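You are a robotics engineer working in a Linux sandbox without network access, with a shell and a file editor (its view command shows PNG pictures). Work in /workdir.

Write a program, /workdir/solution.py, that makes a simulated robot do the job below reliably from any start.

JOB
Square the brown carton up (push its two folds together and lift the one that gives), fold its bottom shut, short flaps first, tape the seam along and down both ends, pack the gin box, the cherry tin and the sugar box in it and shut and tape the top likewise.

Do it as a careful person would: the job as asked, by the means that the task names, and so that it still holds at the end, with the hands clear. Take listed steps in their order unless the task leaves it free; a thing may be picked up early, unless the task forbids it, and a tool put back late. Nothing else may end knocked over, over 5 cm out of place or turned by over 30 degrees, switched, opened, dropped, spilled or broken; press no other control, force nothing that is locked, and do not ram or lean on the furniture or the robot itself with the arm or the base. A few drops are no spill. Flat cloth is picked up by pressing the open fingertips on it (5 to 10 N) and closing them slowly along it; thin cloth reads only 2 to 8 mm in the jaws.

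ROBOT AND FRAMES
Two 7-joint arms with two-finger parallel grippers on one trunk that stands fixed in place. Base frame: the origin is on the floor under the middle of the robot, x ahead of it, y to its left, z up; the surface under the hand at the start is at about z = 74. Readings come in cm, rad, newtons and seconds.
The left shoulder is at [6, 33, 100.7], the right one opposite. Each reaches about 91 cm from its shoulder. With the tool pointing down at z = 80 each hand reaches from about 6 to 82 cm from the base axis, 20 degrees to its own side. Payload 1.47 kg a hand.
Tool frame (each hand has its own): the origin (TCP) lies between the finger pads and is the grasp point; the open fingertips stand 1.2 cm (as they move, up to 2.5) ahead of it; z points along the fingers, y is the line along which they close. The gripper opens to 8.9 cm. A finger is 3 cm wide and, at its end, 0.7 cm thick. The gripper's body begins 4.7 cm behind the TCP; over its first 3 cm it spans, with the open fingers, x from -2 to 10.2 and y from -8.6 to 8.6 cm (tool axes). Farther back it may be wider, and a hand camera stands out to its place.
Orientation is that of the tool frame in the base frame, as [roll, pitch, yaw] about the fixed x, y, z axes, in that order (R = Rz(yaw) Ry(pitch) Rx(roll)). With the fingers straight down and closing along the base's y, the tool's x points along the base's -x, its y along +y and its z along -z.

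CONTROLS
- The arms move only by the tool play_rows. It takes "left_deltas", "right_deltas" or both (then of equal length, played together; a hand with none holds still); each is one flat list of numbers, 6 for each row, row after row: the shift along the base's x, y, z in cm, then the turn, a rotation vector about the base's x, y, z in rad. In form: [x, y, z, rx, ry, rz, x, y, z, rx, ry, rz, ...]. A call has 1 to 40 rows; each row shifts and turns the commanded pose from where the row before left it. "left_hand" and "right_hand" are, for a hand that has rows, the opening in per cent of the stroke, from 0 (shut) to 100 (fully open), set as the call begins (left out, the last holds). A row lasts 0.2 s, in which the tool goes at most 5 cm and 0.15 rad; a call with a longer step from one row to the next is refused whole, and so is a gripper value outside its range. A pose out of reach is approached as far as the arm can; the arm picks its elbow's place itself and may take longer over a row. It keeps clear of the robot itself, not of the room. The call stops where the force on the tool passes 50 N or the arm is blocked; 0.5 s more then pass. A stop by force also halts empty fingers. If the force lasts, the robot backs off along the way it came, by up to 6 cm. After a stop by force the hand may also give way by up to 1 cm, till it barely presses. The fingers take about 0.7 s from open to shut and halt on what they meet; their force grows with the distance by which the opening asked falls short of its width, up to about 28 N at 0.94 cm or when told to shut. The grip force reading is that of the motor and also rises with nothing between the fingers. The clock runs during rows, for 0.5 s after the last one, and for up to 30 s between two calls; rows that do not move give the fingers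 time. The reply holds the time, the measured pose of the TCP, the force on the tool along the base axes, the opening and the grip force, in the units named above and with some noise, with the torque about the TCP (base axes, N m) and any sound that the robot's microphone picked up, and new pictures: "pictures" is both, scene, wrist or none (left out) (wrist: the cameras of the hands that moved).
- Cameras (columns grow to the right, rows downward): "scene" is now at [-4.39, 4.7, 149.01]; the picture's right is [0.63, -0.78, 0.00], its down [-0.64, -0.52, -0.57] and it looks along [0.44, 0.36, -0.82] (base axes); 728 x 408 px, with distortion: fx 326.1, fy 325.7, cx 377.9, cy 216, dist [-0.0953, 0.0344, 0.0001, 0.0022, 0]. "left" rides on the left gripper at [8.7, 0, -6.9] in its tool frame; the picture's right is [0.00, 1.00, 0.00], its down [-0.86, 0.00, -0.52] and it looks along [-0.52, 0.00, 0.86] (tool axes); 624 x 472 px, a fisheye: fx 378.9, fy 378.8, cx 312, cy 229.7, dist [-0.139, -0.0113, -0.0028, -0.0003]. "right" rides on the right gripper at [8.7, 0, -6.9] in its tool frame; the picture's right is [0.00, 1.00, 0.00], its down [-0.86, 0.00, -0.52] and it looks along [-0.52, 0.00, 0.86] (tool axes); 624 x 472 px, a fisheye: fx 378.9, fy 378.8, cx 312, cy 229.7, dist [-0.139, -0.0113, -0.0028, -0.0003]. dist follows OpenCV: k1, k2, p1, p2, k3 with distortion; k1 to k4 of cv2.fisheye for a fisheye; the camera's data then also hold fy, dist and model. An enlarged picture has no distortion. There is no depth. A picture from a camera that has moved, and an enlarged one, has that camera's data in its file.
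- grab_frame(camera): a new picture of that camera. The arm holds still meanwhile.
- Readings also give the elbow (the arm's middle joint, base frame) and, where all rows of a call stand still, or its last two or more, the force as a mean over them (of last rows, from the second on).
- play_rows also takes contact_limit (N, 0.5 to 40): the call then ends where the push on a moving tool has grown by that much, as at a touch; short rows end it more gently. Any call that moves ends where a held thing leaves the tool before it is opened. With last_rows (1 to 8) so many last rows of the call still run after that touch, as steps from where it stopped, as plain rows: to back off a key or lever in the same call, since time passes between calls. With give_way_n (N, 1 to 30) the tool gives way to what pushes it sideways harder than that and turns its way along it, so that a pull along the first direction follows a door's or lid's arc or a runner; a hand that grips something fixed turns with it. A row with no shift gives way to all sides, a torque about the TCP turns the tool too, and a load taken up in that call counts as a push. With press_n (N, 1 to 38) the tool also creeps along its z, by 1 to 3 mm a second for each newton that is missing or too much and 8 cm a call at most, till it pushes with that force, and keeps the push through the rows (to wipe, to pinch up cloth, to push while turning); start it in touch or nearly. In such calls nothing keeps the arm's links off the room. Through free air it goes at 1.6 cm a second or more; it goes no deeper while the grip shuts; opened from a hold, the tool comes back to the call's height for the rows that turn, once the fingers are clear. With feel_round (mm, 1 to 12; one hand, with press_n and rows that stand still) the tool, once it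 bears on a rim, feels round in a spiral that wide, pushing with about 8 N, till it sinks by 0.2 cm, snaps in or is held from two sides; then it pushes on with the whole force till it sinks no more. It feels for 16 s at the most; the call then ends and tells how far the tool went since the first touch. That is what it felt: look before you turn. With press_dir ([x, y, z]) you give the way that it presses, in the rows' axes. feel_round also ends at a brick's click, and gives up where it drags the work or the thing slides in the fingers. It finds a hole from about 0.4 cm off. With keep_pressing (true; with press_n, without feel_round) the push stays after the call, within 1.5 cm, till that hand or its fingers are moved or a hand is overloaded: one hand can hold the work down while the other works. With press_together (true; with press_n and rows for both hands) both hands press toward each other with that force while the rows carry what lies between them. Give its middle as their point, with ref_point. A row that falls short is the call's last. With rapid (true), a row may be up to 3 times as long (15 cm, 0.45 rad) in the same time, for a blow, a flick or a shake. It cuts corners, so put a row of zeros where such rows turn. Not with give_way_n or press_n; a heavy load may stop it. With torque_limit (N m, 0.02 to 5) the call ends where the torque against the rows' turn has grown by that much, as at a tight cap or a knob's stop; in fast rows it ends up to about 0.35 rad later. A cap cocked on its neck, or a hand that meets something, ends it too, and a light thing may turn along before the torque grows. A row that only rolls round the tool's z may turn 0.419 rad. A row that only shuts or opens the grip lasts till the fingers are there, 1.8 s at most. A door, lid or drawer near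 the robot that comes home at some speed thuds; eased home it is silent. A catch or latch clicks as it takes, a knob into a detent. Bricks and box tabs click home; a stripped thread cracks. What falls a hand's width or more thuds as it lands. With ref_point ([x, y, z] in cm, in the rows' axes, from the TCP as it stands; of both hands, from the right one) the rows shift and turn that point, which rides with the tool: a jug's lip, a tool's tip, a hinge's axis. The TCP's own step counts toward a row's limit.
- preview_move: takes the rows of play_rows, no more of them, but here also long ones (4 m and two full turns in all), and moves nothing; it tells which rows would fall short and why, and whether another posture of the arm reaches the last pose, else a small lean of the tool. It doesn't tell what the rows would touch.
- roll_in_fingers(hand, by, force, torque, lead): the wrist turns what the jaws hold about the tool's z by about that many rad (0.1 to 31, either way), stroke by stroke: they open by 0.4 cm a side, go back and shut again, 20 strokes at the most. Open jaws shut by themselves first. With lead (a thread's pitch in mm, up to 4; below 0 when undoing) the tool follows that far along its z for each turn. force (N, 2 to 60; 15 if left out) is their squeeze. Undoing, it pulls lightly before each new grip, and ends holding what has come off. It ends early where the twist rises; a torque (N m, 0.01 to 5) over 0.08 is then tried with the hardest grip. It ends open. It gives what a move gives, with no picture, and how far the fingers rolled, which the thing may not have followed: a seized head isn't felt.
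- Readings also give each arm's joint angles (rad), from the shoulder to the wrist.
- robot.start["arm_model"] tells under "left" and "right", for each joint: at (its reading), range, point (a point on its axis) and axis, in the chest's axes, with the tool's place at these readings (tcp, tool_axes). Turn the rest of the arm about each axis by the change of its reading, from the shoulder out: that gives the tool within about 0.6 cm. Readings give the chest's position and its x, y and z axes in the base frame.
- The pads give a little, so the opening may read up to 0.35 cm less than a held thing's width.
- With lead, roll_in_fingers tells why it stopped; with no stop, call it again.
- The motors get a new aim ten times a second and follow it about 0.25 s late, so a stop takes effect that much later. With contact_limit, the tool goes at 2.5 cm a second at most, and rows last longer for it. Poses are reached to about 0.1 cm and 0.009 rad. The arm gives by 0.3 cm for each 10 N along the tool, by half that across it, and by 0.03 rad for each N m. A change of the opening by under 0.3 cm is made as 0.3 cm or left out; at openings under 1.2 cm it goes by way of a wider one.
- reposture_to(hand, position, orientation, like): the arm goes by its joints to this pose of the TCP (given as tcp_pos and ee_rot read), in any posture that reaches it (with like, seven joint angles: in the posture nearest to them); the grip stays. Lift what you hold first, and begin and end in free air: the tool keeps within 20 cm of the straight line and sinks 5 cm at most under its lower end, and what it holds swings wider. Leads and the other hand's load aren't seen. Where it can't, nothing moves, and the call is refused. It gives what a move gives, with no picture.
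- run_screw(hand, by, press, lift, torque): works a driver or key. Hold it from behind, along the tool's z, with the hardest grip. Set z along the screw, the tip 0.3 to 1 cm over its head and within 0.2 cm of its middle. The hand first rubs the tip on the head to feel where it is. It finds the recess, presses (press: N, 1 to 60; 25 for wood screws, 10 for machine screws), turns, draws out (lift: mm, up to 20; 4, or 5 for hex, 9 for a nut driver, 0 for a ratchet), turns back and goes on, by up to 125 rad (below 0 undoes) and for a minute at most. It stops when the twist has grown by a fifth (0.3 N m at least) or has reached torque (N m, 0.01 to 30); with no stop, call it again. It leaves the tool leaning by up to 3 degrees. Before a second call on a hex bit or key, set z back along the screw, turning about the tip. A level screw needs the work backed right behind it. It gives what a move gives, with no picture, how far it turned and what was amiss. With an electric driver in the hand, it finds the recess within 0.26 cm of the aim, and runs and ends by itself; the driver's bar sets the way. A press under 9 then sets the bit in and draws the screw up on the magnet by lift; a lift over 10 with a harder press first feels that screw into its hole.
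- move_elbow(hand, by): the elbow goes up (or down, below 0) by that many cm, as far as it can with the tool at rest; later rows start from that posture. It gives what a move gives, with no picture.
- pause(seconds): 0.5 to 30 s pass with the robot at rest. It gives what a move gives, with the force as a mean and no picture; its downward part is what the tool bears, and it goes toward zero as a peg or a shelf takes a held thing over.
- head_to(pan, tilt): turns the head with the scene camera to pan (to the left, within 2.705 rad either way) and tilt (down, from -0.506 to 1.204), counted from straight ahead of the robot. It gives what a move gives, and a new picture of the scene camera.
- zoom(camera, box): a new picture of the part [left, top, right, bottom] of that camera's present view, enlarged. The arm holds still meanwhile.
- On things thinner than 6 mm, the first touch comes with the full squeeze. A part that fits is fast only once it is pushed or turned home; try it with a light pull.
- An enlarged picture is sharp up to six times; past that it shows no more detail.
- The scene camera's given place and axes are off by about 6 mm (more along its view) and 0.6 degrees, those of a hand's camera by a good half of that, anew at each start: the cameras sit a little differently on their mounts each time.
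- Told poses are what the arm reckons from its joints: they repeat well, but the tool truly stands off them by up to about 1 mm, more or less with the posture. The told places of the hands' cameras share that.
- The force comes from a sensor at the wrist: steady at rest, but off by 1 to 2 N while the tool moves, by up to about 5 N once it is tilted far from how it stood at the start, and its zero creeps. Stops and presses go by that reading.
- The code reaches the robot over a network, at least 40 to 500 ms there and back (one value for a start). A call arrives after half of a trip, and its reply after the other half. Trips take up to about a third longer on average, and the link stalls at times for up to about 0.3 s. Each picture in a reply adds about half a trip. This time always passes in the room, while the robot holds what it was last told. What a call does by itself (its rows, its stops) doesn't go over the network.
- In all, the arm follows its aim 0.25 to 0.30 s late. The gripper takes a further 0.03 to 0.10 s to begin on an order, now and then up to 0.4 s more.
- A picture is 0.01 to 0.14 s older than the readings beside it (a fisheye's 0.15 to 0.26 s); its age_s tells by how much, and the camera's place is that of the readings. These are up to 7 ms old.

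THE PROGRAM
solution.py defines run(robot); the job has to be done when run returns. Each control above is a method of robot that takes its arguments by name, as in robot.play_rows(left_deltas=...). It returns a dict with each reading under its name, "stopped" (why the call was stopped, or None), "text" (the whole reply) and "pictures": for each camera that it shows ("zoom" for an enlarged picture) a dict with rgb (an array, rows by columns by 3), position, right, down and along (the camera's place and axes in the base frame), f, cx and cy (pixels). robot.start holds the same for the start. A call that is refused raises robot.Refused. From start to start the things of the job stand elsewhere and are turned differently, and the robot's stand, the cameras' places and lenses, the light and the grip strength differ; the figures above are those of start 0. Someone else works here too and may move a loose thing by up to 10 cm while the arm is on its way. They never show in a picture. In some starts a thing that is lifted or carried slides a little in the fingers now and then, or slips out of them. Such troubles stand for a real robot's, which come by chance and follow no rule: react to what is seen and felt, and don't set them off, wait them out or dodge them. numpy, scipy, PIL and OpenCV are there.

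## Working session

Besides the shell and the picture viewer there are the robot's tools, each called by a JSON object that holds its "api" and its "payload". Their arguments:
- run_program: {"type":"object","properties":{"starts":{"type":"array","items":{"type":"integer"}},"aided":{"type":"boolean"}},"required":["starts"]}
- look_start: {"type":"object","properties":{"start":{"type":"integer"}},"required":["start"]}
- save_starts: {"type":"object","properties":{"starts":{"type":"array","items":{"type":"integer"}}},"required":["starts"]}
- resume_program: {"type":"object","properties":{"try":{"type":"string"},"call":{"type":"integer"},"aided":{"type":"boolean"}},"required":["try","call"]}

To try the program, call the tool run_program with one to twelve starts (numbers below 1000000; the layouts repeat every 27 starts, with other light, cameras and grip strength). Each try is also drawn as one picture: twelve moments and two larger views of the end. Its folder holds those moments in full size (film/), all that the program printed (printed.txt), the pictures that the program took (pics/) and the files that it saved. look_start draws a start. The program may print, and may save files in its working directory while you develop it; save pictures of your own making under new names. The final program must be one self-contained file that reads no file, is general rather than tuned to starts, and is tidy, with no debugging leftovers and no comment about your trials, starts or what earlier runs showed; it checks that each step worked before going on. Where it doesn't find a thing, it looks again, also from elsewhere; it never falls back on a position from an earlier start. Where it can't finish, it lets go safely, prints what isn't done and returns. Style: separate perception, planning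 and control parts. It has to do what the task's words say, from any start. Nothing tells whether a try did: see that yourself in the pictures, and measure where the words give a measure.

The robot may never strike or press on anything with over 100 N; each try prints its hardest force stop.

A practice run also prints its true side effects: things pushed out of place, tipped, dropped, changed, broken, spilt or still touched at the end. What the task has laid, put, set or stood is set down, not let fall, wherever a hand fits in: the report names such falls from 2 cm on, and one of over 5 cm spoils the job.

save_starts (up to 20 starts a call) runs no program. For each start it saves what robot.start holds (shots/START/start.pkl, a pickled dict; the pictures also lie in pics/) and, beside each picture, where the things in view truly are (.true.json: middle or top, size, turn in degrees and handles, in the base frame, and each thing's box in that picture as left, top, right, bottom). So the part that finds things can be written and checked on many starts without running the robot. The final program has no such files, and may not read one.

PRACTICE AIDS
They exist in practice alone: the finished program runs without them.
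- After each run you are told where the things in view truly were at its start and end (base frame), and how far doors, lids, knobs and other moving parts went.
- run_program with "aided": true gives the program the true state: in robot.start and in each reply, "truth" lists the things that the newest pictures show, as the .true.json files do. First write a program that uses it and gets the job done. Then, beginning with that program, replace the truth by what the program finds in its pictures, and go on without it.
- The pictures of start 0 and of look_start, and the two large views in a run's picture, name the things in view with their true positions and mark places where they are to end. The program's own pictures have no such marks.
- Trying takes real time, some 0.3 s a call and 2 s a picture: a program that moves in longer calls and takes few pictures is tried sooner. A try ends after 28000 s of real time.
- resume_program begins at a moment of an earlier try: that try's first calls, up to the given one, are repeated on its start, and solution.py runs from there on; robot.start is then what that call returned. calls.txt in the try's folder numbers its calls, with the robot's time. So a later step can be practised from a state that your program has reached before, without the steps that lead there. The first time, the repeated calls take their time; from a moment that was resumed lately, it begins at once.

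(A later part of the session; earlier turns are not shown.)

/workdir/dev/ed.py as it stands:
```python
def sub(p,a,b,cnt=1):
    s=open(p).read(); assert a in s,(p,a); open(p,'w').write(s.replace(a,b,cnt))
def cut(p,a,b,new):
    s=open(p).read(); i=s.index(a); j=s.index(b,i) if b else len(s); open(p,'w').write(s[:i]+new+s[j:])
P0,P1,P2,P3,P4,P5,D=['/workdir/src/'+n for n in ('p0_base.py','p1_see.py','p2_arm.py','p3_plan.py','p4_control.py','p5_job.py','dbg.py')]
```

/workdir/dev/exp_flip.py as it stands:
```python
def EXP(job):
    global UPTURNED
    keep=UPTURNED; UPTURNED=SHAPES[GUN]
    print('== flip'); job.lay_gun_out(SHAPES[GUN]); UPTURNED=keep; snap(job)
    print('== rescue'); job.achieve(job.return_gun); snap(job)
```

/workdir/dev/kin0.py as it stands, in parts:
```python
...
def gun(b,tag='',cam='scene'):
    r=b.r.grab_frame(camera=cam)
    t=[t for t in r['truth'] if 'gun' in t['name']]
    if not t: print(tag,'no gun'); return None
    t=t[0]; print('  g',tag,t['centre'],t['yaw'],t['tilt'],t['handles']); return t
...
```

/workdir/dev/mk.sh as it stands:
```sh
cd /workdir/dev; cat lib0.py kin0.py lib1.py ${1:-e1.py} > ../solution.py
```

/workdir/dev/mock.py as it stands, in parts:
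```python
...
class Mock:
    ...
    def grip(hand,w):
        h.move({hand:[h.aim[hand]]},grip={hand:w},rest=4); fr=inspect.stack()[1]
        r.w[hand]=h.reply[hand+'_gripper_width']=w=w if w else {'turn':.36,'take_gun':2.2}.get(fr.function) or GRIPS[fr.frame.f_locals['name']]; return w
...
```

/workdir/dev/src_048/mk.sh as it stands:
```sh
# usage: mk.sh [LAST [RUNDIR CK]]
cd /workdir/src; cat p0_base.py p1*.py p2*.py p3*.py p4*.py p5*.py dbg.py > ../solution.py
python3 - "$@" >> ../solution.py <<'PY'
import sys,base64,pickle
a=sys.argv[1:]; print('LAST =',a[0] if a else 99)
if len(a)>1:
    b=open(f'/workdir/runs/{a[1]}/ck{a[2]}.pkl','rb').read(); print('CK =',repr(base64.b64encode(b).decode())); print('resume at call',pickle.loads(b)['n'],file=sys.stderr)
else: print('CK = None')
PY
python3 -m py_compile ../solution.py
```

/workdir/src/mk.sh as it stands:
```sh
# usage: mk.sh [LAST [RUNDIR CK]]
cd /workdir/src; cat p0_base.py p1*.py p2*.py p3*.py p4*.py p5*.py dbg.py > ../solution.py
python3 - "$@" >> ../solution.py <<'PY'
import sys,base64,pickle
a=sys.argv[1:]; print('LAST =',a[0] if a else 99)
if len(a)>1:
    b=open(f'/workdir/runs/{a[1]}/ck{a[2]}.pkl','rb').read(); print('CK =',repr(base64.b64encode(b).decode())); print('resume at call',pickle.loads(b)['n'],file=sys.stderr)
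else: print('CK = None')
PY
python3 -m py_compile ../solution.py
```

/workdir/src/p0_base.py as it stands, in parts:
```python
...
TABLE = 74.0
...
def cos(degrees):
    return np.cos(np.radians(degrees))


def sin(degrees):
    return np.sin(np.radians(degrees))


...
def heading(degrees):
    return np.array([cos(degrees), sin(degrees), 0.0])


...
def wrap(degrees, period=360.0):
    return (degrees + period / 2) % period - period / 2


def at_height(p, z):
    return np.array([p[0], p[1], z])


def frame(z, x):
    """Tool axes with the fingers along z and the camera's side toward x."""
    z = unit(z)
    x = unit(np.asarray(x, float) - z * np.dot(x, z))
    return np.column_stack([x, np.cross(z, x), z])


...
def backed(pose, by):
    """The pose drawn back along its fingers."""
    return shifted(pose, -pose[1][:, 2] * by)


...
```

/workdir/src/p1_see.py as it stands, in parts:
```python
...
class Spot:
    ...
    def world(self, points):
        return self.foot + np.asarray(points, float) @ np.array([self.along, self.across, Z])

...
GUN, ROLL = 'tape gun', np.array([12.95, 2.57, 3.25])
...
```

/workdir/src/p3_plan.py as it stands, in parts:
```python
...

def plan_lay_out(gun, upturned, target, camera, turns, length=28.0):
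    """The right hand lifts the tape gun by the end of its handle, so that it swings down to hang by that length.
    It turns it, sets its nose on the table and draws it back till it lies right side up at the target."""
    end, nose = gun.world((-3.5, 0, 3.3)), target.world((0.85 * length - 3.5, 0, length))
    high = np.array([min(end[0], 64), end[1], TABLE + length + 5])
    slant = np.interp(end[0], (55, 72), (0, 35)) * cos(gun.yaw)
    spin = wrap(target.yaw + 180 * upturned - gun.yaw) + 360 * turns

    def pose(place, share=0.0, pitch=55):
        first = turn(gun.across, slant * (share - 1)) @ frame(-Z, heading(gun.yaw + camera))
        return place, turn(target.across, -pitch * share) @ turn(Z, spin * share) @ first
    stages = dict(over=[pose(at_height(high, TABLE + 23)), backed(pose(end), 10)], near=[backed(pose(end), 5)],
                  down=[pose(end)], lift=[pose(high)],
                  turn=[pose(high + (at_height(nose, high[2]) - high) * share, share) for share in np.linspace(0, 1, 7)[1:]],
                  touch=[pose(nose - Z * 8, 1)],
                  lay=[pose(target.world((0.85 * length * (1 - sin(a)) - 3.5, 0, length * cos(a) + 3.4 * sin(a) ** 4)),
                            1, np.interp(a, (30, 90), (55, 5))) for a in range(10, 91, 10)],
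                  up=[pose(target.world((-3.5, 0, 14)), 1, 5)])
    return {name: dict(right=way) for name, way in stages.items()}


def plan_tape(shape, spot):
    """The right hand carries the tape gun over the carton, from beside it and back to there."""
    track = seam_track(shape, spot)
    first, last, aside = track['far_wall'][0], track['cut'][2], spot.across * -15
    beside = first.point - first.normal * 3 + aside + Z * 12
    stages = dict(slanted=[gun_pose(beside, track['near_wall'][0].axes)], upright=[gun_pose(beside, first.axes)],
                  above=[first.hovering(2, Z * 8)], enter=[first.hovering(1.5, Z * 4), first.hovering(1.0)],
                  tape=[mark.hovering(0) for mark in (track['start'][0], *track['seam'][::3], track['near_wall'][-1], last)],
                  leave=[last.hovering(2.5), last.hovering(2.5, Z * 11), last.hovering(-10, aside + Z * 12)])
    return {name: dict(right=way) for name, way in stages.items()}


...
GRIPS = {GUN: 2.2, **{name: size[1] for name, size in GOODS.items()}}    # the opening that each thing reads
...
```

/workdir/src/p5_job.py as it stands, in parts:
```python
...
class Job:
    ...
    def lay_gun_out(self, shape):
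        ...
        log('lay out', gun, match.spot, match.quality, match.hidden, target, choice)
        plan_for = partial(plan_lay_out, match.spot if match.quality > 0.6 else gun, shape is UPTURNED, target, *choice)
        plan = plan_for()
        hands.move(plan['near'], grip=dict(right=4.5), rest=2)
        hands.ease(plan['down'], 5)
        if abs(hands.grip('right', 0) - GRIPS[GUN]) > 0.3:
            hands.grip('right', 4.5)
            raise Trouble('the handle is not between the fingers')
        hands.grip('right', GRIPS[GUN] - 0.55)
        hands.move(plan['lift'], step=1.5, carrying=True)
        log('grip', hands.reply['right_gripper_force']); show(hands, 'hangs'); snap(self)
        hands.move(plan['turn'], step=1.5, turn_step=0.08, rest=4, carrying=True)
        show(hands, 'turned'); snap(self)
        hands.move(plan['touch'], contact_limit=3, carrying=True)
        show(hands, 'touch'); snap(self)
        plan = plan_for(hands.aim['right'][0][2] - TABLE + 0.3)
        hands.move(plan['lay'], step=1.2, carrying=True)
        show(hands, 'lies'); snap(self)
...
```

```bash
cd /workdir; sed -n 1,175p src/p1_see.py
```

```text
# ================================================================ perception

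class View:
    """A picture with its camera. fix (shift, turn; in the mount's axes) corrects the camera's told place;
    front is the x of the table's front edge."""

    def __init__(self, picture, fix=np.zeros(6), front=0.0, mount=None):
        self.rgb = cv2.GaussianBlur(picture['rgb'].astype(np.float32), (0, 0), 0.7)
        axes = np.array([picture[k] for k in ('right', 'down', 'along')], float).T
        self.mount = axes if mount is None else mount
        self.place = np.array(picture['position'], float) + self.mount @ fix[:3]
        self.axes = Rotation.from_rotvec(self.mount @ fix[3:]).as_matrix() @ axes
        self.focal = np.array([picture['f'], picture.get('fy', picture['f'])])
        self.middle = np.array([picture['cx'], picture['cy']]) - 0.5
        self.dist, self.fisheye = picture.get('dist'), picture.get('model') == 'fisheye'
        self.front = front
        self.grey = table_grey(self.colours(plane(np.arange(40, 85, 0.5), np.arange(-35, 44, 0.5), TABLE)))

    def project(self, points):
        x, y, z = np.moveaxis((np.asarray(points, float) - self.place) @ self.axes, -1, 0)
        k = self.dist
        if self.fisheye:
            r = np.hypot(x, y) + 1e-9
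            t = np.arctan2(r, z)
            scale = np.where(t < 1.0, t * np.polyval([k[3], k[2], k[1], k[0], 1], t * t), 9) / r
            u, v = x * scale, y * scale
        else:
            u, v = x / np.maximum(z, 1e-3), y / np.maximum(z, 1e-3)
            if k is not None:
                r2 = u * u + v * v
                g = np.polyval([k[4], k[1], k[0], 1], r2)
                u, v = (u * g + 2 * k[2] * u * v + k[3] * (r2 + 2 * u * u),
                        v * g + k[2] * (r2 + 2 * v * v) + 2 * k[3] * u * v)
        return np.stack([u, v], -1) * self.focal + self.middle

    def at_level(self, points, z):
        """Where the lines of sight through the points reach the height z."""
        sight = points - self.place
        return self.place + sight * ((z - self.place[2]) / sight[..., 2:])

    def colours(self, points):
        """The colours at a grid of points; NaN outside the picture."""
        pixels = np.clip(self.project(points), -9, 9999).astype(np.float32)
        return cv2.remap(self.rgb, pixels[..., 0], pixels[..., 1], cv2.INTER_LINEAR, borderValue=(np.nan,) * 3)


def plane(xs, ys, z):
    return np.stack([*np.meshgrid(xs, ys, indexing='ij'), np.full((len(xs), len(ys)), z)], -1)


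def table_grey(colours):
    """The table's colour: the commonest of the nearly colourless ones."""
    c = colours.reshape(-1, 3)
    c = c[np.isfinite(c[:, 0])]
    c = c[(c.min(1) > 0.72 * c.max(1)) & (c.max(1) > 40) & (c.max(1) < 215)]
    if len(c) < 50:
        return np.full(3, 110.0)
    return np.median(c, 0)


def shades(colours, grey):
    """Hue (degrees), saturation and brightness, all against the table's grey."""
    return np.moveaxis(cv2.cvtColor(np.nan_to_num(colours / grey).astype(np.float32), cv2.COLOR_RGB2HSV), -1, 0)


def block(size, centre):
    signs = np.array([[i, j, k] for i in (-1, 1) for j in (-1, 1) for k in (-1, 1)])
    return np.asarray(centre, float) + signs * np.asarray(size) / 2


def drum(radius, height, centre):
    return np.array([centre + heading(a) * radius + Z * s * height / 2 for a in range(0, 360, 18) for s in (-1, 1)])


@dataclass
class Spot:
    """Where a thing stands on the table; its own x axis points along yaw (degrees)."""
    x: float
    y: float
    yaw: float

    @property
    def foot(self):
        return np.array([self.x, self.y, TABLE])

    @property
    def along(self):
        return heading(self.yaw)

    @property
    def across(self):
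        return heading(self.yaw + 90)

    def world(self, points):
        return self.foot + np.asarray(points, float) @ np.array([self.along, self.across, Z])

    def local(self, points):
        return (points - self.foot) @ np.array([self.along, self.across, Z]).T

    def toward(self, other, share):
        return Spot(self.x + (other.x - self.x) * share, self.y + (other.y - self.y) * share,
                    self.yaw + (other.yaw - self.yaw) * share)

    def distance(self, other):
        return float(np.hypot(self.x - other.x, self.y - other.y))


@dataclass
class Shape:
    """A thing's convex parts in its own frame, and its colours: (hue from, hue to, saturation from, to)."""
    parts: list
    colours: list
    period: float = 180.0

    @property
    def points(self):
        return np.vstack(self.parts)

    def likeness(self, colours, grey):
        """From 1 where a pixel has the thing's colour to -1 where it has not; 0 where it is too dark to tell."""
        hue, saturation, value = shades(colours, grey)
        like = np.full(hue.shape, -1.0, np.float32)
        for low, high, pale, deep in self.colours:
            inside = ((high - low) / 2 - np.abs(wrap(hue - (low + high) / 2))) / 4
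            like = np.maximum(like, np.minimum.reduce([inside, (saturation / pale - 1) * 2, (deep - saturation) * 20]))
        return np.minimum(like, 1) * np.clip((value - 0.22) / 0.15, 0, 1)


CARD, TAPE, RED = (18, 48, 0.24, 0.85), (20, 45, 0.56, 2), (-20, 14, 0.4, 2)
GOODS = {'gin box': (12.5, 5.5, 3.4), 'sugar box': (8.5, 5.0, 3.5), 'cherry tin': (5.6, 5.6, 4.0)}
GUN, ROLL = 'tape gun', np.array([12.95, 2.57, 3.25])
HUB, HUB_RADIUS = np.array([12.95, 2.57, 2.75]), 3.4    # the top of the roll's hub, from the handle's middle
SHAPES = {
    'gin box': Shape([block(GOODS['gin box'], Z * 1.7)], [(80, 190, 0.09, 2), (42, 84, 0.2, 2)]),
    'sugar box': Shape([block(GOODS['sugar box'], Z * 1.75)], [(205, 250, 0.2, 2)]),
    'cherry tin': Shape([drum(2.8, 4.0, Z * 2)], [(-35, 20, 0.18, 2), (14, 45, 0.3, 2)], 1),
    GUN: Shape([drum(5.3, 4.8, ROLL), block((13, 2.0, 3.0), (0.3, 0, 2.9))], [TAPE, RED], 360),
}
# The tape gun on its wrong side: its steel plate then hides all but the handle and a segment of the roll.
UPTURNED = Shape([np.array([p for p in drum(5.3, 4.8, (12.95, -2.57, 2.4)) if p[1] < -3.3]),
                  block((11.6, 2.0, 3.0), (-0.4, 0, 2.8))], [TAPE, RED], 360)

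FOLD, WALL = 20.0, 16.0                           # from the flat carton's middle to each fold; a short wall's length
LONG, SHORT, FLAP, SKIN = 12.2, 8.2, 8.0, 0.18    # middle to the end and side walls, a flap, half the card
SHORT_HINGE, LONG_HINGE = 4.7, 5.1                # from the carton's middle toward an open end
# Where the carton's long axis, short axis and the end being worked on point, as seen from its spot.
LYING, CROSSWISE = np.array([Y, -Z, -X]).T, np.array([Y, -X, Z]).T
LENGTHWISE, ON_END = np.eye(3), np.array([Z, Y, -X]).T
# How far an end's flaps are bent inward: the left and the right short one, the left and the right long one.
OPEN, SHORTS_FOLDED, ONE_LONG_FOLDED = (0, 0, 0, 0), (90, 90, 0, 0), (90, 90, 0, 49)
FOLDED, SHUT = (90, 90, 49, 49), (90, 90, 90, 90)


class Sleeve(Shape):
    """The carton before it is square, with its short walls raised by the angle. Its spot is where it would lie flat."""

    def __init__(self, angle):
        rise = WALL * np.array([0, -cos(angle), sin(angle)])
        wall = block((26.1, 2 * FOLD - WALL, 0.35), (0, WALL / 2, 0.28))
        super().__init__([np.vstack([wall, wall + rise])], [CARD])
        self.angle = angle


FLAT = Sleeve(2)


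class Carton(Shape):
    """The squared carton in a stance, with the flaps of the end being worked on and those of its other end."""

    def __init__(self, stance, flaps, other_flaps):
        parts = [block((2 * (LONG + SKIN), 2 * (SHORT + SKIN), 2 * LONG_HINGE), np.zeros(3))]
        walls = [(X * side * LONG, Y * SHORT, SHORT_HINGE) for side in (1, -1)]
        walls += [(Y * side * SHORT, X * LONG, LONG_HINGE) for side in (1, -1)]
        for end, angles in ((Z, flaps), (-Z, other_flaps)):
            for (wall, edge, hinge), angle in zip(walls, angles):
```

```bash
cd /workdir; sed -n 262,322p src/p3_plan.py; cat src/dbg.py; cat runs/059_start4/log.txt | tail -30; cat runs/061_start4/log.txt | tail -30
```

```text
        return stand(spot.world((-1, 6.2, shape.top + height)), tool, y=-0.6)
    return dict(over=dict(left=[seam(9, 6)]), down=dict(left=[seam(5.5, 6), seam(2, 6)]), shut=dict(left=[seam(0, 4)]),
                lift=dict(left=[seam(3, 4)]), aside=dict(left=[side(3), side(0.6)]), up=dict(left=[side(8)]))


GRASP, GRASP_AXES = np.array([4.4, 0, -0.2]), frame((1, 0, -1), (1, 0, 1))    # the hand, from the gun's handle
GUN_LOAD = Load([(((13, 2.6, 0) - GRASP) @ GRASP_AXES, 5.5), (((22, -2.5, 0) - GRASP) @ GRASP_AXES, 3.5)], Z @ GRASP_AXES)
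ROLLER, ROLLER_RADIUS = np.array([23.6, -3.3, 0.3]), 1.1


def gun_axes(spot, lean):
    """The gun nose down over the seam, with its handle leaning toward the robot."""
    nose = spot.along * sin(lean) - Z * cos(lean)
    return np.column_stack([nose, np.cross(nose, spot.across), -spot.across])


def gun_give(axes):
    """How far the roller gives way (cm) for each newton on it."""
    return axes @ np.diag([0.03, 0.22, 0.22]) @ axes.T


def gun_pose(roller, axes):
    """The hand's pose that has the roller at its place; a leaning gun sags under its own weight."""
    sag = -0.7 * axes[2, 1] * axes[:, 1]
    return roller - sag + axes @ (GRASP - ROLLER), axes @ GRASP_AXES


@dataclass
class Mark:
    """A place on the roller's way: the card's point and normal, the gun's axes and how hard it presses."""
    point: np.ndarray
    normal: np.ndarray
    axes: np.ndarray
    force: float

    def hovering(self, off, by=np.zeros(3)):
        return gun_pose(self.point + self.normal * (ROLLER_RADIUS + off) + by, self.axes)

    def pressing(self, error):
        return self.hovering(0, error - gun_give(self.axes) @ self.normal * self.force)


def seam_track(shape, spot):
    """The roller's way up the far wall, along the seam and down the near wall, where the gun tilts to cut."""
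    end = LONG + SKIN
    tail = 4.8 if shape.other_flaps == SHUT else 5.4    # the second strip has to stop short of the first

    def mark(along, depth, slope, lean, force):
        return Mark(spot.world((along, 0, shape.top - depth)), spot.along * cos(slope) + Z * sin(slope),
                    gun_axes(spot, lean), force)
    return dict(far_wall=[mark(end, depth, 0, 7, 4.5) for depth in (tail, 3, 0.9)],
                far_edge=[mark(end - 0.15, 0.3, 30, 8, 4.7), mark(end - 0.25, 0.15, 60, 10, 5)],
                start=[mark(end - 0.6, 0, 90, 12, 6), mark(9.5, 0, 90, 12, 8), mark(6.5, 0, 90, 12, 8)],
                seam=[mark(3, 0, 90, 20, 6), mark(-2, 0, 90, 32, 5.5), mark(-7, 0, 90, 44, 5.5), mark(1 - end, 0, 90, 50, 5.5)],
                near_edge=[mark(0.6 - end, 0, 105, 50, 5), mark(-0.15 - end, 0.6, 110, 50, 4.5),
                           mark(-0.1 - end, 0.75, 135, 50, 4.5), mark(-0.6 - end, 0.4, 180, 50, 0), mark(-0.3 - end, 1.2, 180, 50, 0)],
                near_wall=[mark(-end, depth, 180, 50, 5) for depth in (1.2, 2.4, 3.7, tail)],
                cut=[mark(-end, tail - 0.2, 180, lean, 3.2) for lean in (45, 42, 39, 36, 33)]
                + [mark(-end, 4.4, 180, lean, 4.3) for lean in (42, 37, 32, 28)])


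import pickle, base64, time, traceback, sys, builtins
_LOG=[None]
def print(*a,file=None):
    if _LOG[0] is None: _LOG[0]=open('log.txt','w',buffering=1)
    builtins.print(*a,file=_LOG[0])
    s=' '.join(map(str,a))
    if s.startswith(('Begin','FAILED','END','TRUE','MOVED','SOUND','While','The ')): builtins.print(s[:200])
np.set_printoptions(precision=2,suppress=True,linewidth=200)
def _f(x):
    if isinstance(x,(float,np.floating)): return round(float(x),2)
    if isinstance(x,Spot): return '(%.1f %.1f %.1f)'%(x.x,x.y,x.yaw)
    return x
def log(*a): print(*[_f(x) for x in a])
def show(h,tag=''):
    L=h.reply
    print(tag,'t',L['time_s'],*[f"| {k[0]} {L[k+'_tcp_pos']} F{L[k+'_wrist_force']} w{L[k+'_gripper_width']}" for k in HANDS])
def _T(r): return {t['name']:t for t in r.get('truth',[])}
def _tl(T):
    s=' '.join(f"{n[13:].replace(' flap','').replace('bottom','B').replace('top','T').replace(' ','').replace('wall','W').replace('front','f').replace('back','b').replace('left','l').replace('right','r')}={t['now']:.0f}" for n,t in sorted(T.items()) if 'now' in t and abs(t['now'])>1.5)
    c=T.get('brown carton'); return s+' | '+str(c and (c['centre'],c['yaw'],c['tilt']))
def truth(h,tag='',cam='scene',quiet=False):
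    if not AIDED[0]: return {}
    T=_T(h.robot.grab_frame(camera=cam))
    if not quiet: print('  #',tag,_tl(T))
    return T
def check(job,m):
    spot=m.spot if m else job.spot
    T=_T(job.eyes.robot.last); o=''
    W=[T.get('brown carton'+n) for n in ('',' back wall',' left wall',' right wall')]
    for a,b in ((0,1),(2,3)):
        if W[a] and W[b] and isinstance(job.shape,Carton):
            c=(np.array(W[a]['centre'])+W[b]['centre'])/2; o='err %.2f %.2f z%.1f yaw %.1f'%(spot.x-c[0],spot.y-c[1],c[2],wrap(spot.yaw-bearing(np.array(W[a]['centre'])-W[b]['centre']),90))
    if isinstance(job.shape,Sleeve) and W[0]:
        y=W[0]['yaw']; c=np.array(W[0]['centre'])+heading(y)*8.1; o='err %.2f %.2f yaw %.1f'%(spot.x-c[0],spot.y-c[1],wrap(spot.yaw-y,90))
    log('carton',job.spot,'->',spot,m and 'q%.2f h%.2f k%.2f'%(m.quality,m.hidden,m.kept),o)
def check_all(job):
    T=_T(job.eyes.robot.last); log('room',job.room.front,job.room.left,job.room.leaflet,'fix',*job.eyes.fix.values())
    for n,p in job.things.items():
        t=T.get('red '+n if n==GUN else n)
        if t: b=t['handles'][0] if n==GUN else t['centre']; log(' ',n,p,'err',p.x-b[0],p.y-b[1],wrap(p.yaw-t['yaw'],SHAPES[n].period))
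    check(job,None)
def goods(job):
    T=_T(job.eyes.robot.last)
    for n in GOODS:
        if n in T: log('  ',n,job.spot.local(np.array(T[n]['centre'])),wrap(T[n]['yaw']-job.spot.yaw,180),T[n]['tilt'])
def slip(h):
    if not AIDED[0]: return
    t=_T(h.robot.grab_frame(camera='right')).get('red tape gun')
    if not t: print('  slip: no gun'); return
    p,R=h.pose('right'); F=R@GRASP_AXES.T
    c=F.T@(np.array(t['centre'])-p)+GRASP; g=F.T@(np.array(t['handles'][0])-p)+GRASP; d=c-g
    print('  slip h',g,'about v %.1f about w %.1f'%(np.degrees(np.arctan2(d[2],d[0])),np.degrees(np.arctan2(d[1],d[0]))-10.4))
def swung(hand,margin,q,n):
    if margin<1 or n>1: log('swing',hand,margin,q,n)
def rolled(r,mark):
    h=r.hands; o=[l for l in h.reply['text'].split('\n') if 'heard' in l]
    log('  roll',mark.point,round(float(np.degrees(np.arcsin(mark.axes[2,1])))),'F',r.force(mark.axes),'err',r.error,*o)
def in_hand(job,name):
    if not AIDED[0]: return
    h=job.hands; t=_T(h.robot.grab_frame(camera='left')).get(name)
    if t:
        p,R=h.pose('left'); p0,R0=hold_pose(name,Spot(0,0,0)); d=R0@R.T@(np.array(t['centre'])-p)+p0-Z*(TABLE+GOODS[name][2]/2)
        log('  in hand',d,'yaw',wrap(t['yaw']-bearing(R[:,0]),180),'tilt',t['tilt'])
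def snap(job):
    t=_T(job.eyes.robot.grab_frame(camera='scene')).get('red tape gun'); print('  gun',t and (t['centre'],t['yaw'],t['tilt'],t['handles']))
def troubled(job):
    print(traceback.format_exc(limit=-2)); show(job.hands,'TROUBLE'); truth(job.hands,'TROUBLE')
AIDED=[False]; FRESH=0
class Proxy:
    def __init__(s,robot,n): s.r=robot; s.n=n; s.start=s.last=robot.start; s.Refused=robot.Refused; AIDED[0]='truth' in robot.start; s.seen={}; s.job=None; s.quiet=set()
    def __getattr__(s,k):
        f=getattr(s.r,k)
        def g(**kw):
            s.n+=1; s.last=r=f(**kw)
            if k=='preview_move':
                if 'every row is in' not in r['text']: print('preview',r['text'][:500])
                return r
            for l in r['text'].split('\n'):
                if 'leant' in l: print('SOUND',s.n,l,r.get('left_joint angles'),r.get('right_joint angles'))
                if 'heard' in l and not set(l[6:].replace(',',' ').split())<={'rip','snap'}: print('SOUND',s.n,l)
            if k in('play_rows','reposture_to') and s.job.things:
                for hd in HANDS:
                    q=np.array([r[hd+'_joint angles']]); G=s.job.hands.arms[hd].balls(q); c=np.concatenate([g[0] for g in G],1); rr=np.concatenate([g[1] for g in G])
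                    for nm,b in zip(('leaf','win'),fixtures(s.job.room)):
                        d=(b.distance(c)-rr)[0]+.5
                        if d.min()<0.7: print('  close',s.n,hd,nm,'ball',d.argmin(),round(d.min(),1),q[0])
            for n,t in _T(r).items():
                if n in GOODS or n=='red tape gun':
                    if sys._getframe(4).f_code.co_name=='drag' or sys._getframe(5).f_code.co_name=='drag': s.quiet.add(n)
                    c=np.array(t['centre']); m=n.replace('red ','')
                    if n in s.seen and np.linalg.norm(c-s.seen[n])>1 and m not in s.job.hands.held.values() and m not in s.job.packed and m not in s.quiet: print('TRUE MOVE',s.n,n,s.seen[n],c,t['yaw'],t['tilt'])
                    s.seen[n]=c; s.quiet.discard(m)
            s.quiet|=set(s.job.hands.held.values())
            return r
        return g
def run(robot):
    robot=Proxy(robot,0); job=robot.job=Job(robot); first=0; notes=[]
    if CK:
        ck=pickle.loads(base64.b64decode(CK)); robot.n=ck['n']; first=ck['k']+1
        mk=lambda v: Spot(*v)
        st=lambda m:[s for s in (LYING,CROSSWISE,LENGTHWISE,ON_END) if np.allclose(s,m)][0]
        job.things={n:mk(v) for n,v in ck['things'].items()}; job.spot=mk(ck['spot']); job.shape=FLAT if ck['shape'] is None else Carton(st(ck['shape'][0]),*ck['shape'][1:])
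        r=ck['room']; job.hands.room=Room(r[0],r[1],mk(r[2])); job.hands.aim=ck['aim']; job.eyes.front=r[0]; job.eyes.fix=ck['fix']; job.eyes.wide=dict(ck['wide'],rgb=np.zeros(ck['wide']['rgb'],np.uint8))
        if FRESH: job.hands.aim={h:job.hands.pose(h) for h in HANDS}; robot.n=FRESH
        for k,v in ck['more'].items(): setattr(job,k,v)
        job.gun_home=mk(ck['home']) if 'home' in ck else job.things[GUN]
        if ck['k'] in (6,18): job.hands.note('right',GUN)
    steps=[s for _,part in job.steps() for s in part]; T0=time.time()
    for k in range(first,len(steps)):
        step=steps[k]; name=getattr(step,'__name__',None) or step.func.__name__+' '+step.args[0]; t0=time.time(); print('==',k,name,'call',robot.n,'t',job.hands.reply['time_s'])
        try: job.achieve(step)
        except Exception:
            print(traceback.format_exc(limit=-3)); truth(job.hands,'FAILED'); print('FAILED in',k,name); break
        t=lambda p:(p.x,p.y,p.yaw)
        pickle.dump(dict(n=robot.n,k=k,things={n:t(p) for n,p in job.things.items()},spot=t(job.spot),shape=None if job.shape is FLAT else (job.shape.stance,job.shape.flaps,job.shape.other_flaps),
            room=(job.room.front,job.room.left,t(job.room.leaflet)),aim=job.hands.aim,fix=job.eyes.fix,wide={**{a:b for a,b in job.eyes.wide.items() if a!='rgb'},'rgb':job.eyes.wide['rgb'].shape},
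            home=t(job.gun_home),more=dict(packed=job.packed,mirror=job.mirror)),open(f'ck{k}.pkl','wb'))
        if k==LAST: break
    if 'EXP' in globals():
        try: EXP(job)
        except Exception: print(traceback.format_exc(limit=-3)); print('FAILED exp')
    print('END after',k,name,'call',robot.n,'real %.0f'%(time.time()-T0))
find tape gun (70.6 -60.4 -78.4) 0.39 True
Beginning a step anew: the tape gun is not to be seen.
Traceback (most recent call last):
  File "solution.py", line 1594, in sight
    self.find(name)
    ~~~~~~~~~^^^^^^
  File "solution.py", line 1585, in find
    raise Trouble(f'the {name} is not to be seen')
<run_path>.Trouble: the tape gun is not to be seen

TROUBLE t 441.7 | l [22.99, 32.03, 115.96] F[0.0, 0.0, -0.1] w2.0 | r [50.77, 5.7, 102.94] F[0.0, -0.2, -0.2] w8.87
  # TROUBLE bB=90 bW=92 fB=90 lB=90 lW=88 rB=90 rW=88 | ([50.6, -1.4, 87.1], 3.0, 90)
sight tape gun (48.0 -24.6 5.0) (48.3 -21.7 -7.0) 0.0 1.0
find tape gun (68.6 -51.8 82.1) 0.01 False
find tape gun (79.2 -75.8 135.1) 0.0 True
find tape gun (70.4 -60.2 -78.4) 0.36 True
Traceback (most recent call last):
  File "solution.py", line 1979, in return_gun
    self.sight('right', GUN)
    ~~~~~~~~~~^^^^^^^^^^^^^^
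  File "solution.py", line 1594, in sight
    self.find(name)
    ~~~~~~~~~^^^^^^
  File "solution.py", line 1585, in find
    raise Trouble(f'the {name} is not to be seen')
<run_path>.Trouble: the tape gun is not to be seen

  # FAILED bB=90 bW=92 fB=90 lB=90 lW=88 rB=90 rW=88 | ([50.6, -1.4, 87.1], 3.0, 90)
FAILED in 7 return_gun
END after 7 return_gun call 290 real 260
lay out (54.1 -23.8 10.5) (54.3 -23.6 9.9) 0.0 0.76 (48.0 -24.8 5.3) (0, 0)
TRUE MOVE 79 red tape gun [ 62.7 -20.4  76.9] [ 52.2 -22.4  93.6] -165.0 96
grip 27.7
hangs t 138.4 | l [47.73, 24.91, 94.51] F[0.5, -0.6, 0.9] w4.99 | r [50.7, -24.41, 107.14] F[0.3, 0.0, -4.0] w2.2
  gun ([52.2, -22.4, 93.6], -165.0, 96, [[53.6, -23.8, 102.9]])
TRUE MOVE 81 red tape gun [ 52.2 -22.4  93.6] [ 72.5 -23.2  93.8] 10.0 119
TRUE MOVE 82 red tape gun [ 72.5 -23.2  93.8] [ 73.9 -24.   94.1] 5.0 121
turned t 149.2 | l [47.73, 24.91, 94.51] F[0.3, -0.3, 0.8] w4.99 | r [68.37, -22.73, 107.06] F[0.0, 0.3, -3.7] w2.2
  gun ([73.8, -24.0, 94.1], 6.0, 121, [[68.8, -22.7, 102.1]])
TRUE MOVE 84 red tape gun [ 73.8 -24.   94.1] [ 72.6 -24.   88.6] 6.0 115
STOP stopped in row 3 (right hand): the force on the tool changed by as much as was asked; the commanded pose now lies on the row's line, as far along as the tool got
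at t 152.5 | l [47.73, 24.92, 94.51] F[0.2, -0.4, 0.9] w4.99 | r [68.28, -22.72, 102.02] F[0.1, 0.4, -2.4] w2.2
touch t 152.5 | l [47.73, 24.92, 94.51] F[0.2, -0.4, 0.9] w4.99 | r [68.28, -22.72, 102.02] F[0.1, 0.4, -2.4] w2.2
  gun ([72.6, -24.0, 88.6], 6.0, 115, [[68.5, -22.7, 97.0]])
TRUE MOVE 86 red tape gun [ 72.6 -24.   88.6] [ 58.2 -24.8  76.8] 6.0 176
STOP stopped in row 17 (right hand): the held thing left the tool; the commanded pose is now the measured one
at t 156.5 | l [47.73, 24.93, 94.51] F[0.3, 0.0, 0.7] w4.99 | r [52.74, -24.38, 95.92] F[0.0, 0.4, 0.2] w1.59
Traceback (most recent call last):
  File "solution.py", line 2275, in EXP
    print('== flip'); job.lay_gun_out(SHAPES[GUN]); UPTURNED=keep; snap(job)
                      ~~~~~~~~~~~~~~~^^^^^^^^^^^^^
  File "solution.py", line 1859, in lay_gun_out
    hands.move(plan['lay'], step=1.2, carrying=True)
    ~~~~~~~~~~^^^^^^^^^^^^^^^^^^^^^^^^^^^^^^^^^^^^^^
  File "solution.py", line 1307, in move
    raise Trouble(f'a move did not get to its end: {stopped}')
<run_path>.Trouble: a move did not get to its end: stopped in row 17 (right hand): the held thing left the tool; the commanded pose is now the measured one

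FAILED exp
END after 2 stand_up call 86 real 208
```

```bash
cd /workdir; cat /tmp/tl.py; cat dev/ed.py; cat > /tmp/e1.py <<'EOF'
exec(open('/workdir/dev/ed.py').read())
cut(P3,"def plan_lay_out(","def plan_tape(",'''def plan_lay_out(gun, upturned, target, camera, turns, length=28.0):
    """The right hand lifts the tape gun by the end of its handle, so that it sags and hangs by up to that length.
    It swings it round on the side away from the carton, sets its nose on the table, slanting forward,
    and draws it back till it lies right side up at the target."""
    end, nose = gun.world((-3.2, 0, 2.2)), target.world((0.85 * length - 3.2, 0, length))
    high = np.array([min(end[0], 60), end[1], TABLE + length + 5])
    slant = np.interp(end[0], (55, 72), (0, 35)) * cos(gun.yaw)
    spin = wrap(target.yaw - 180 * upturned + 90) - wrap(gun.yaw + 90) + 360 * turns

    def pose(place, share=0.0, pitch=0.0):
        first = turn(gun.across, slant * (share - 1)) @ frame(-Z, heading(gun.yaw + camera))
        return place, turn(target.across, -pitch) @ turn(Z, spin * share) @ first
    stages = dict(over=[pose(at_height(high, TABLE + 23)), backed(pose(end), 10)], near=[backed(pose(end), 6)],
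                  down=[pose(end)], lift=[pose(high)],
                  turn=[pose(high, share) for share in (0.25, 0.5, 0.75, 1)] + [pose(at_height(nose, high[2]), 1, 68)],
                  touch=[pose(nose - Z * 8, 1, 68)],
                  lay=[pose(target.world((0.85 * length * (1 - sin(a)) - 3.2, 0, length * cos(a) + 2.8 * sin(a) ** 4)),
                            1, np.interp(a, (30, 90), (68, 10))) for a in range(10, 91, 10)],
                  up=[pose(target.world((-3.2, 0, 14)), 1, 10)])
    return {name: dict(right=way) for name, way in stages.items()}


''')
sub(P5,"        hands.grip('right', GRIPS[GUN] - 0.55)\n","")
EOF
python3 /tmp/e1.py; sh src/mk.sh 2; time python3 /tmp/tl.py
```

```text
import sys,pickle; a=sys.argv[1:]; sys.argv=['x']
exec(open('/workdir/dev/mock.py').read())
rng=np.random.default_rng(0)
for n in (0,4,7,8,18,21,25):
    st=pickle.load(open(f'/workdir/shots/{n}/start.pkl','rb')); arm=Arm(st,'right'); room=Room(RM[n][0],RM[n][1],Spot(*RM[n][2])); home=Spot(**L[n][1][GUN]); T=gun_layout(home,room); o=[]
    for yaw in (0,90,180,-90):
        g=Spot(*(home.world((12,0,0))-heading(yaw)*12+(-3,3,0))[:2],yaw)
        o.append([round(float(arm.best_posture(ways_of(plan_lay_out(g,True,T,c,t))['right'],room)[0])) for t in (0,1,-1) for c in (0,180)])
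    print(n,S._f(home),S._f(T),*o)
def sub(p,a,b,cnt=1):
    s=open(p).read(); assert a in s,(p,a); open(p,'w').write(s.replace(a,b,cnt))
def cut(p,a,b,new):
    s=open(p).read(); i=s.index(a); j=s.index(b,i) if b else len(s); open(p,'w').write(s[:i]+new+s[j:])
P0,P1,P2,P3,P4,P5,D=['/workdir/src/'+n for n in ('p0_base.py','p1_see.py','p2_arm.py','p3_plan.py','p4_control.py','p5_job.py','dbg.py')]
0 (44.7 -14.0 -10.9) (44.7 -15.0 -5.4) [-6, 4, 4, -21, -104, -95] [3, 3, -113, -84, -7, -96] [3, 3, -21, -85, -29, -96] [-29, 4, 6, -79, -111, -111]
4 (53.4 -23.6 10.4) (47.6 -24.6 5.2) [-5, -4, 3, -21, -111, -94] [4, -21, -112, -99, -4, -93] [-2, -21, -20, -92, -28, -101] [-24, -20, 5, -91, -114, -112]
7 (57.5 -28.0 -1.5) (48.0 -29.0 -0.7) [-4, -21, 3, -23, -111, -94] [4, -21, -111, -100, -1, -92] [-21, -21, 1, -91, -6, -100] [-21, -21, 6, -88, -111, -112]
8 (59.1 -24.5 -9.1) (50.2 -25.5 -4.6) [-4, 0, 3, -21, -111, -99] [4, 1, -112, -96, -4, -95] [0, 1, 2, -88, -6, -103] [-24, 1, 6, -86, -112, -112]
18 (38.2 -9.7 -19.0) (33.4 -10.7 -9.5) [-28, 6, 6, -21, -52, -69] [6, 6, -111, -73, -23, -95] [3, 2, -21, -83, -28, -111] [-31, 6, 5, -69, -112, -113]
21 (43.8 -22.0 15.1) (36.0 -23.0 7.5) [-6, 0, 1, -25, -59, -62] [1, 0, -111, -91, -7, -87] [1, 1, -22, -92, -20, -103] [-22, 1, 1, -83, -111, -112]
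25 (62.0 -24.1 -4.3) (49.2 -25.1 -2.2) [-3, -21, 3, -21, -111, -100] [4, -21, -112, -97, -1, -95] [0, -3, 2, -89, -6, -103] [-24, 1, 6, -87, -111, -111]
real	0m40.895s
user	0m40.036s
sys	0m0.181s
```

```bash
cd /workdir; cat > /tmp/e1.py <<'EOF'
exec(open('/workdir/dev/ed.py').read())
cut(P3,"def plan_lay_out(","def plan_tape(",'''def plan_lay_out(gun, upturned, target, camera, turns, length=28.0):
    """The right hand lifts the tape gun by the end of its handle, so that it sags and hangs by up to that length.
    It swings it round, sets its nose on the table slanting forward, and draws it back till it lies at the target."""
    end, nose = gun.world((-3.2, 0, 2.2)), target.world((0.85 * length - 3.2, 0, length))
    high = np.array([min(end[0], 60), end[1], TABLE + length + 5])
    spin = wrap(target.yaw - 180 * upturned + 90) - wrap(gun.yaw + 90) + 360 * turns
    first = -np.interp(end[0], (55, 72), (0, 35)) * cos(gun.yaw)
    swung, last = (68, 10) if upturned else (-10, -10)

    def pose(place, tilt, share=1.0):
        return place, turn(Z, spin * share) @ turn(gun.across, tilt) @ frame(-Z, heading(gun.yaw + camera))
    grasp = pose(end, first, 0)
    stages = dict(over=[(at_height(high, TABLE + 23), grasp[1]), backed(grasp, 10)], near=[backed(grasp, 6)],
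                  down=[grasp], lift=[(high, grasp[1])],
                  turn=[pose(high + (at_height(nose, high[2]) - high) * share, first + (swung - first) * share, share)
                        for share in np.linspace(0, 1, 7)[1:]],
                  touch=[pose(nose - Z * 8, swung)],
                  lay=[pose(target.world((0.85 * length * (1 - sin(a)) - 3.2, 0, length * cos(a) + 2.8 * sin(a) ** 4)),
                            np.interp(a, (30, 90), (swung, last))) for a in range(10, 91, 10)],
                  up=[pose(target.world((-3.2, 0, 14)), last)])
    return {name: dict(right=way) for name, way in stages.items()}


''')
EOF
python3 /tmp/e1.py; sed -i 's/swung, last = /steep, last = /; s/(swung - first)/(steep - first)/; s/Z \* 8, swung)/Z * 8, steep)/; s/(swung, last)/(steep, last)/' src/p3_plan.py; sh src/mk.sh 2; time python3 /tmp/tl.py
```

```text
0 (44.7 -14.0 -10.9) (44.7 -15.0 -5.4) [2, 2, 6, -22, -81, -52] [5, 5, -76, -64, -21, -56] [2, 3, -70, -68, -38, -53] [-21, 1, -29, -59, -77, -53]
4 (53.4 -23.6 10.4) (47.6 -24.6 5.2) [1, 1, 3, -23, -72, -52] [1, 0, -78, -52, -30, -51] [0, -20, -52, -54, -36, -54] [0, 0, -31, -53, -80, -56]
7 (57.5 -28.0 -1.5) (48.0 -29.0 -0.7) [1, 1, 3, -22, -70, -52] [1, 0, -77, -52, -75, -51] [-21, -21, -46, -53, -41, -53] [0, -1, -27, -52, -81, -53]
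8 (59.1 -24.5 -9.1) (50.2 -25.5 -4.6) [0, 1, 4, -21, -71, -53] [3, 3, -75, -53, -29, -52] [1, 1, -48, -54, -42, -56] [4, 4, -33, -52, -79, -54]
18 (38.2 -9.7 -19.0) (33.4 -10.7 -9.5) [-23, -2, 6, -21, -82, -57] [6, 6, -80, -60, 5, -57] [3, 2, -73, -60, -30, -57] [-23, 5, -22, -60, -85, -57]
21 (43.8 -22.0 15.1) (36.0 -23.0 7.5) [0, 0, 1, -1, -85, -54] [1, 1, -77, -51, 2, -57] [1, 1, -32, -51, -30, -52] [-20, 1, -22, -53, -81, -52]
25 (62.0 -24.1 -4.3) (49.2 -25.1 -2.2) [-1, 0, 2, -20, -70, -54] [2, 2, -76, -53, -32, -51] [0, 0, -53, -54, -39, -54] [3, 3, -32, -53, -77, -54]
real	0m37.461s
user	0m37.042s
sys	0m0.042s
```

```bash
cd /workdir; sh src/mk.sh 2; cat dev/exp_flip.py >> solution.py; cat dev/q.sh
```

```text
# usage: q.sh RUN FIRSTPATTERN N
awk -v p="$2" '$0~p{f=1} f' /workdir/runs/$1/log.txt | grep -v '^ *File\|^    \|^Traceb\|^<run\|^$\|  #\|^  roll\|TRUE MOVE\|tape contrast\|^at t' | sed -E 's/\| l \[2[23][^|]*\|/|/' | cut -c1-${4:-150} | head -$3
```

{"api": "run_program", "payload": {"starts": [17,4], "aided": true}}

```text
start 17: the program ran to its end; ended at 136 s after 79 calls; force stops 0; side effects: kit carton left bottom is still touched; picture: runs/062_start17/film.png
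truly, at the start (base frame, cm): brown carton middle [50.8, 13.4, 74.2], turned -75.0 degrees; gin box middle [72.8, 44.0, 75.7], turned -76.0 degrees; brown carton inside top [46.5, 12.3, 82.3], turned -75.0 degrees; cherry tin middle [44.6, 40.4, 76.0], turned 12.0 degrees; sugar box middle [44.5, 32.6, 75.7], turned -3.0 degrees; brown carton back bottom flap middle [46.1, -4.4, 75.1], turned to 0.0 degrees (shut 90.0, open 0.0); brown carton front bottom flap middle [41.9, 11.0, 74.2], turned to 0.0 degrees (shut 90.0, open 0.0); brown carton back wall middle [54.9, -2.0, 75.1], turned to 178.0 degrees (shut 90.0, open 0.0); brown carton left bottom flap middle [41.3, 15.0, 74.8], turned to 0.0 degrees (shut 90.0, open 0.0); brown carton left wall middle [49.7, 17.3, 74.8], turned to 2.0 degrees (shut 90.0, open 0.0); brown carton back top flap middle [63.8, 0.4, 75.1], turned to 0.0 degrees (shut 90.0, open 0.0); brown carton front top flap middle [59.6, 15.8, 74.2], turned to 0.0 degrees (shut 90.0, open 0.0); brown carton left top flap middle [58.2, 19.6, 74.8], turned to 0.0 degrees (shut 90.0, open 0.0); red tape gun middle [58.6, -20.3, 76.9], turned 3.0 degrees
truly, at the end (base frame, cm): brown carton middle [36.7, 11.1, 87.1], turned -95.0 degrees; gin box middle [72.8, 44.0, 75.7], turned -76.0 degrees; brown carton inside top [44.9, 10.3, 91.6], turned -95.0 degrees; cherry tin middle [44.6, 40.4, 76.0], turned 12.0 degrees; sugar box middle [44.5, 32.6, 75.7], turned -3.0 degrees; brown carton left bottom flap middle [46.0, 22.2, 95.9], turned to 0.9 degrees (shut 90.0, open 0.0); brown carton left wall middle [46.0, 22.3, 87.1], turned to 88.6 degrees (shut 90.0, open 0.0); brown carton left top flap middle [46.0, 22.3, 78.4], turned to -0.0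 degrees (shut 90.0, open 0.0); brown carton back bottom flap middle [53.0, 9.2, 96.3], turned to 0.0 degrees (shut 90.0, open 0.0); brown carton front bottom flap middle [36.8, 11.1, 96.3], turned to 0.1 degrees (shut 90.0, open 0.0); brown carton back wall middle [53.0, 9.2, 87.1], turned to 91.4 degrees (shut 90.0, open 0.0); brown carton right bottom flap middle [43.8, -1.9, 95.9], turned to 1.4 degrees (shut 90.0, open 0.0); brown carton back top flap middle [53.0, 9.2, 78.0], turned to 0.0 degrees (shut 90.0, open 0.0); brown carton front top flap middle [36.7, 11.1, 78.0], turned to 0.1 degrees (shut 90.0, open 0.0); brown carton right wall middle [43.8, -2.0, 87.1], turned to 88.6 degrees (shut 90.0, open 0.0); red tape gun middle [35.1, -14.7, 76.9], turned -74.0 degrees
truly, parts that move: brown carton back bottom flap turns from 90 (shut) to 0 (open) degrees: 0 at the start, 0 to 0 on the way, 0 at the end; brown carton front bottom flap turns from 90 (shut) to 0 (open) degrees: 0 at the start, 0 to 0.1 on the way, 0.1 at the end; brown carton back wall turns from 90 (shut) to 0 (open) degrees: 178 at the start, 45 to 178 on the way, 91.4 at the end; brown carton left bottom flap turns from 90 (shut) to 0 (open) degrees: 0 at the start, 0 to 0.9 on the way, 0.9 at the end; brown carton left wall turns from 90 (shut) to 0 (open) degrees: 2 at the start, 2 to 135 on the way, 88.6 at the end; brown carton back top flap turns from 90 (shut) to 0 (open) degrees: 0 at the start, 0 to 0 on the way, 0 at the end; brown carton front top flap turns from 90 (shut) to 0 (open) degrees: 0 at the start, 0 to 0.1 on the way, 0.1 at the end; brown carton left top flap turns from 90 (shut) to 0 (open) degrees: 0 at the start, 0 to 0 on the way, -0 at the end
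TRUE MOVE 79 red tape gun [ 58.6 -20.4  76.9] [ 35.1 -14.7  76.9] -74.0 1
FAILED exp
END after 2 stand_up call 79 real 197

start 4: the program ran to its end; ended at 157 s after 86 calls; force stops 0; side effects: none; picture: runs/062_start4/film.png
truly, at the start (base frame, cm): brown carton middle [60.7, 13.1, 74.2], turned -116.0 degrees; gin box middle [64.6, 34.8, 75.7], turned 17.0 degrees; brown carton inside top [56.7, 15.1, 82.3], turned -116.0 degrees; cherry tin middle [65.5, 46.1, 76.0], turned 95.0 degrees; sugar box middle [44.1, 42.2, 75.7], turned 45.0 degrees; brown carton back bottom flap middle [45.5, 2.7, 75.1], turned to 0.0 degrees (shut 90.0, open 0.0); brown carton right bottom flap middle [44.1, -1.1, 74.5], turned to -0.0 degrees (shut 90.0, open 0.0); brown carton back wall middle [53.7, -1.3, 75.1], turned to 178.0 degrees (shut 90.0, open 0.0); brown carton back top flap middle [61.9, -5.2, 75.1], turned to 0.0 degrees (shut 90.0, open 0.0); brown carton front bottom flap middle [52.5, 17.1, 74.2], turned to 0.0 degrees (shut 90.0, open 0.0); brown carton left bottom flap middle [54.6, 20.6, 74.8], turned to 0.0 degrees (shut 90.0, open 0.0); brown carton left wall middle [62.4, 16.7, 74.8], turned to 2.0 degrees (shut 90.0, open 0.0); brown carton front top flap middle [68.9, 9.2, 74.2], turned to 0.0 degrees (shut 90.0, open 0.0); red tape gun middle [62.7, -20.4, 76.9], turned 10.0 degrees; brown carton left top flap middle [70.3, 12.9, 74.8], turned to 0.0 degrees (shut 90.0, open 0.0)
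truly, at the end (base frame, cm): brown carton middle [37.8, 5.7, 86.7], turned -90.0 degrees; gin box middle [64.6, 34.8, 75.7], turned 17.0 degrees; brown carton inside top [45.9, 5.7, 91.4], turned -90.0 degrees; cherry tin middle [65.5, 46.1, 76.0], turned 95.0 degrees; sugar box middle [44.1, 42.2, 75.7], turned 45.0 degrees; brown carton left bottom flap middle [45.8, 17.7, 95.7], turned to 0.0 degrees (shut 90.0, open 0.0); brown carton left wall middle [46.0, 17.7, 86.9], turned to 88.6 degrees (shut 90.0, open 0.0); brown carton left top flap middle [46.2, 17.7, 78.2], turned to 0.0 degrees (shut 90.0, open 0.0); red tape gun middle [57.4, -22.7, 76.8], turned 11.0 degrees; brown carton right bottom flap middle [45.7, -6.7, 95.7], turned to 0.0 degrees (shut 90.0, open 0.0); brown carton right wall middle [46.0, -6.7, 86.9], turned to 88.6 degrees (shut 90.0, open 0.0); brown carton back bottom flap middle [53.9, 5.3, 96.3], turned to 0.0 degrees (shut 90.0, open 0.0); brown carton front bottom flap middle [37.6, 5.7, 95.9], turned to 0.1 degrees (shut 90.0, open 0.0); brown carton back wall middle [54.1, 5.3, 87.1], turned to 91.4 degrees (shut 90.0, open 0.0); brown carton right top flap middle [46.2, -6.7, 78.2], turned to -0.0 degrees (shut 90.0, open 0.0); brown carton back top flap middle [54.3, 5.3, 78.0], turned to 0.6 degrees (shut 90.0, open 0.0)
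truly, parts that move: brown carton back bottom flap turns from 90 (shut) to 0 (open) degrees: 0 at the start, 0 to 0 on the way, 0 at the end; brown carton right bottom flap turns from 90 (shut) to 0 (open) degrees: -0 at the start, -0 to -0 on the way, 0 at the end; brown carton back wall turns from 90 (shut) to 0 (open) degrees: 178 at the start, 45 to 178 on the way, 91.4 at the end; brown carton back top flap turns from 90 (shut) to 0 (open) degrees: 0 at the start, 0 to 0.6 on the way, 0.6 at the end; brown carton front bottom flap turns from 90 (shut) to 0 (open) degrees: 0 at the start, 0 to 0.1 on the way, 0.1 at the end; brown carton left bottom flap turns from 90 (shut) to 0 (open) degrees: 0 at the start, 0 to 0 on the way, 0 at the end; brown carton left wall turns from 90 (shut) to 0 (open) degrees: 2 at the start, 2 to 135 on the way, 88.6 at the end; brown carton front top flap turns from 90 (shut) to 0 (open) degrees: 0 at the start, 0 to 0.1 on the way, 0 at the end
TRUE MOVE 79 red tape gun [ 62.8 -20.4  76.9] [ 54.1 -22.   94.6] 14.0 89
TRUE MOVE 81 red tape gun [ 54.1 -22.   94.5] [ 73.5 -25.1  94.9] -2.0 126
TRUE MOVE 82 red tape gun [ 73.5 -25.1  94.9] [ 75.  -24.2  95.1] 5.0 128
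TRUE MOVE 84 red tape gun [ 75.  -24.2  95.1] [ 74.5 -24.2  87.6] 6.0 125
TRUE MOVE 86 red tape gun [ 74.5 -24.2  87.7] [ 57.5 -22.9  76.8] 11.0 177
FAILED exp
END after 2 stand_up call 86 real 227
```

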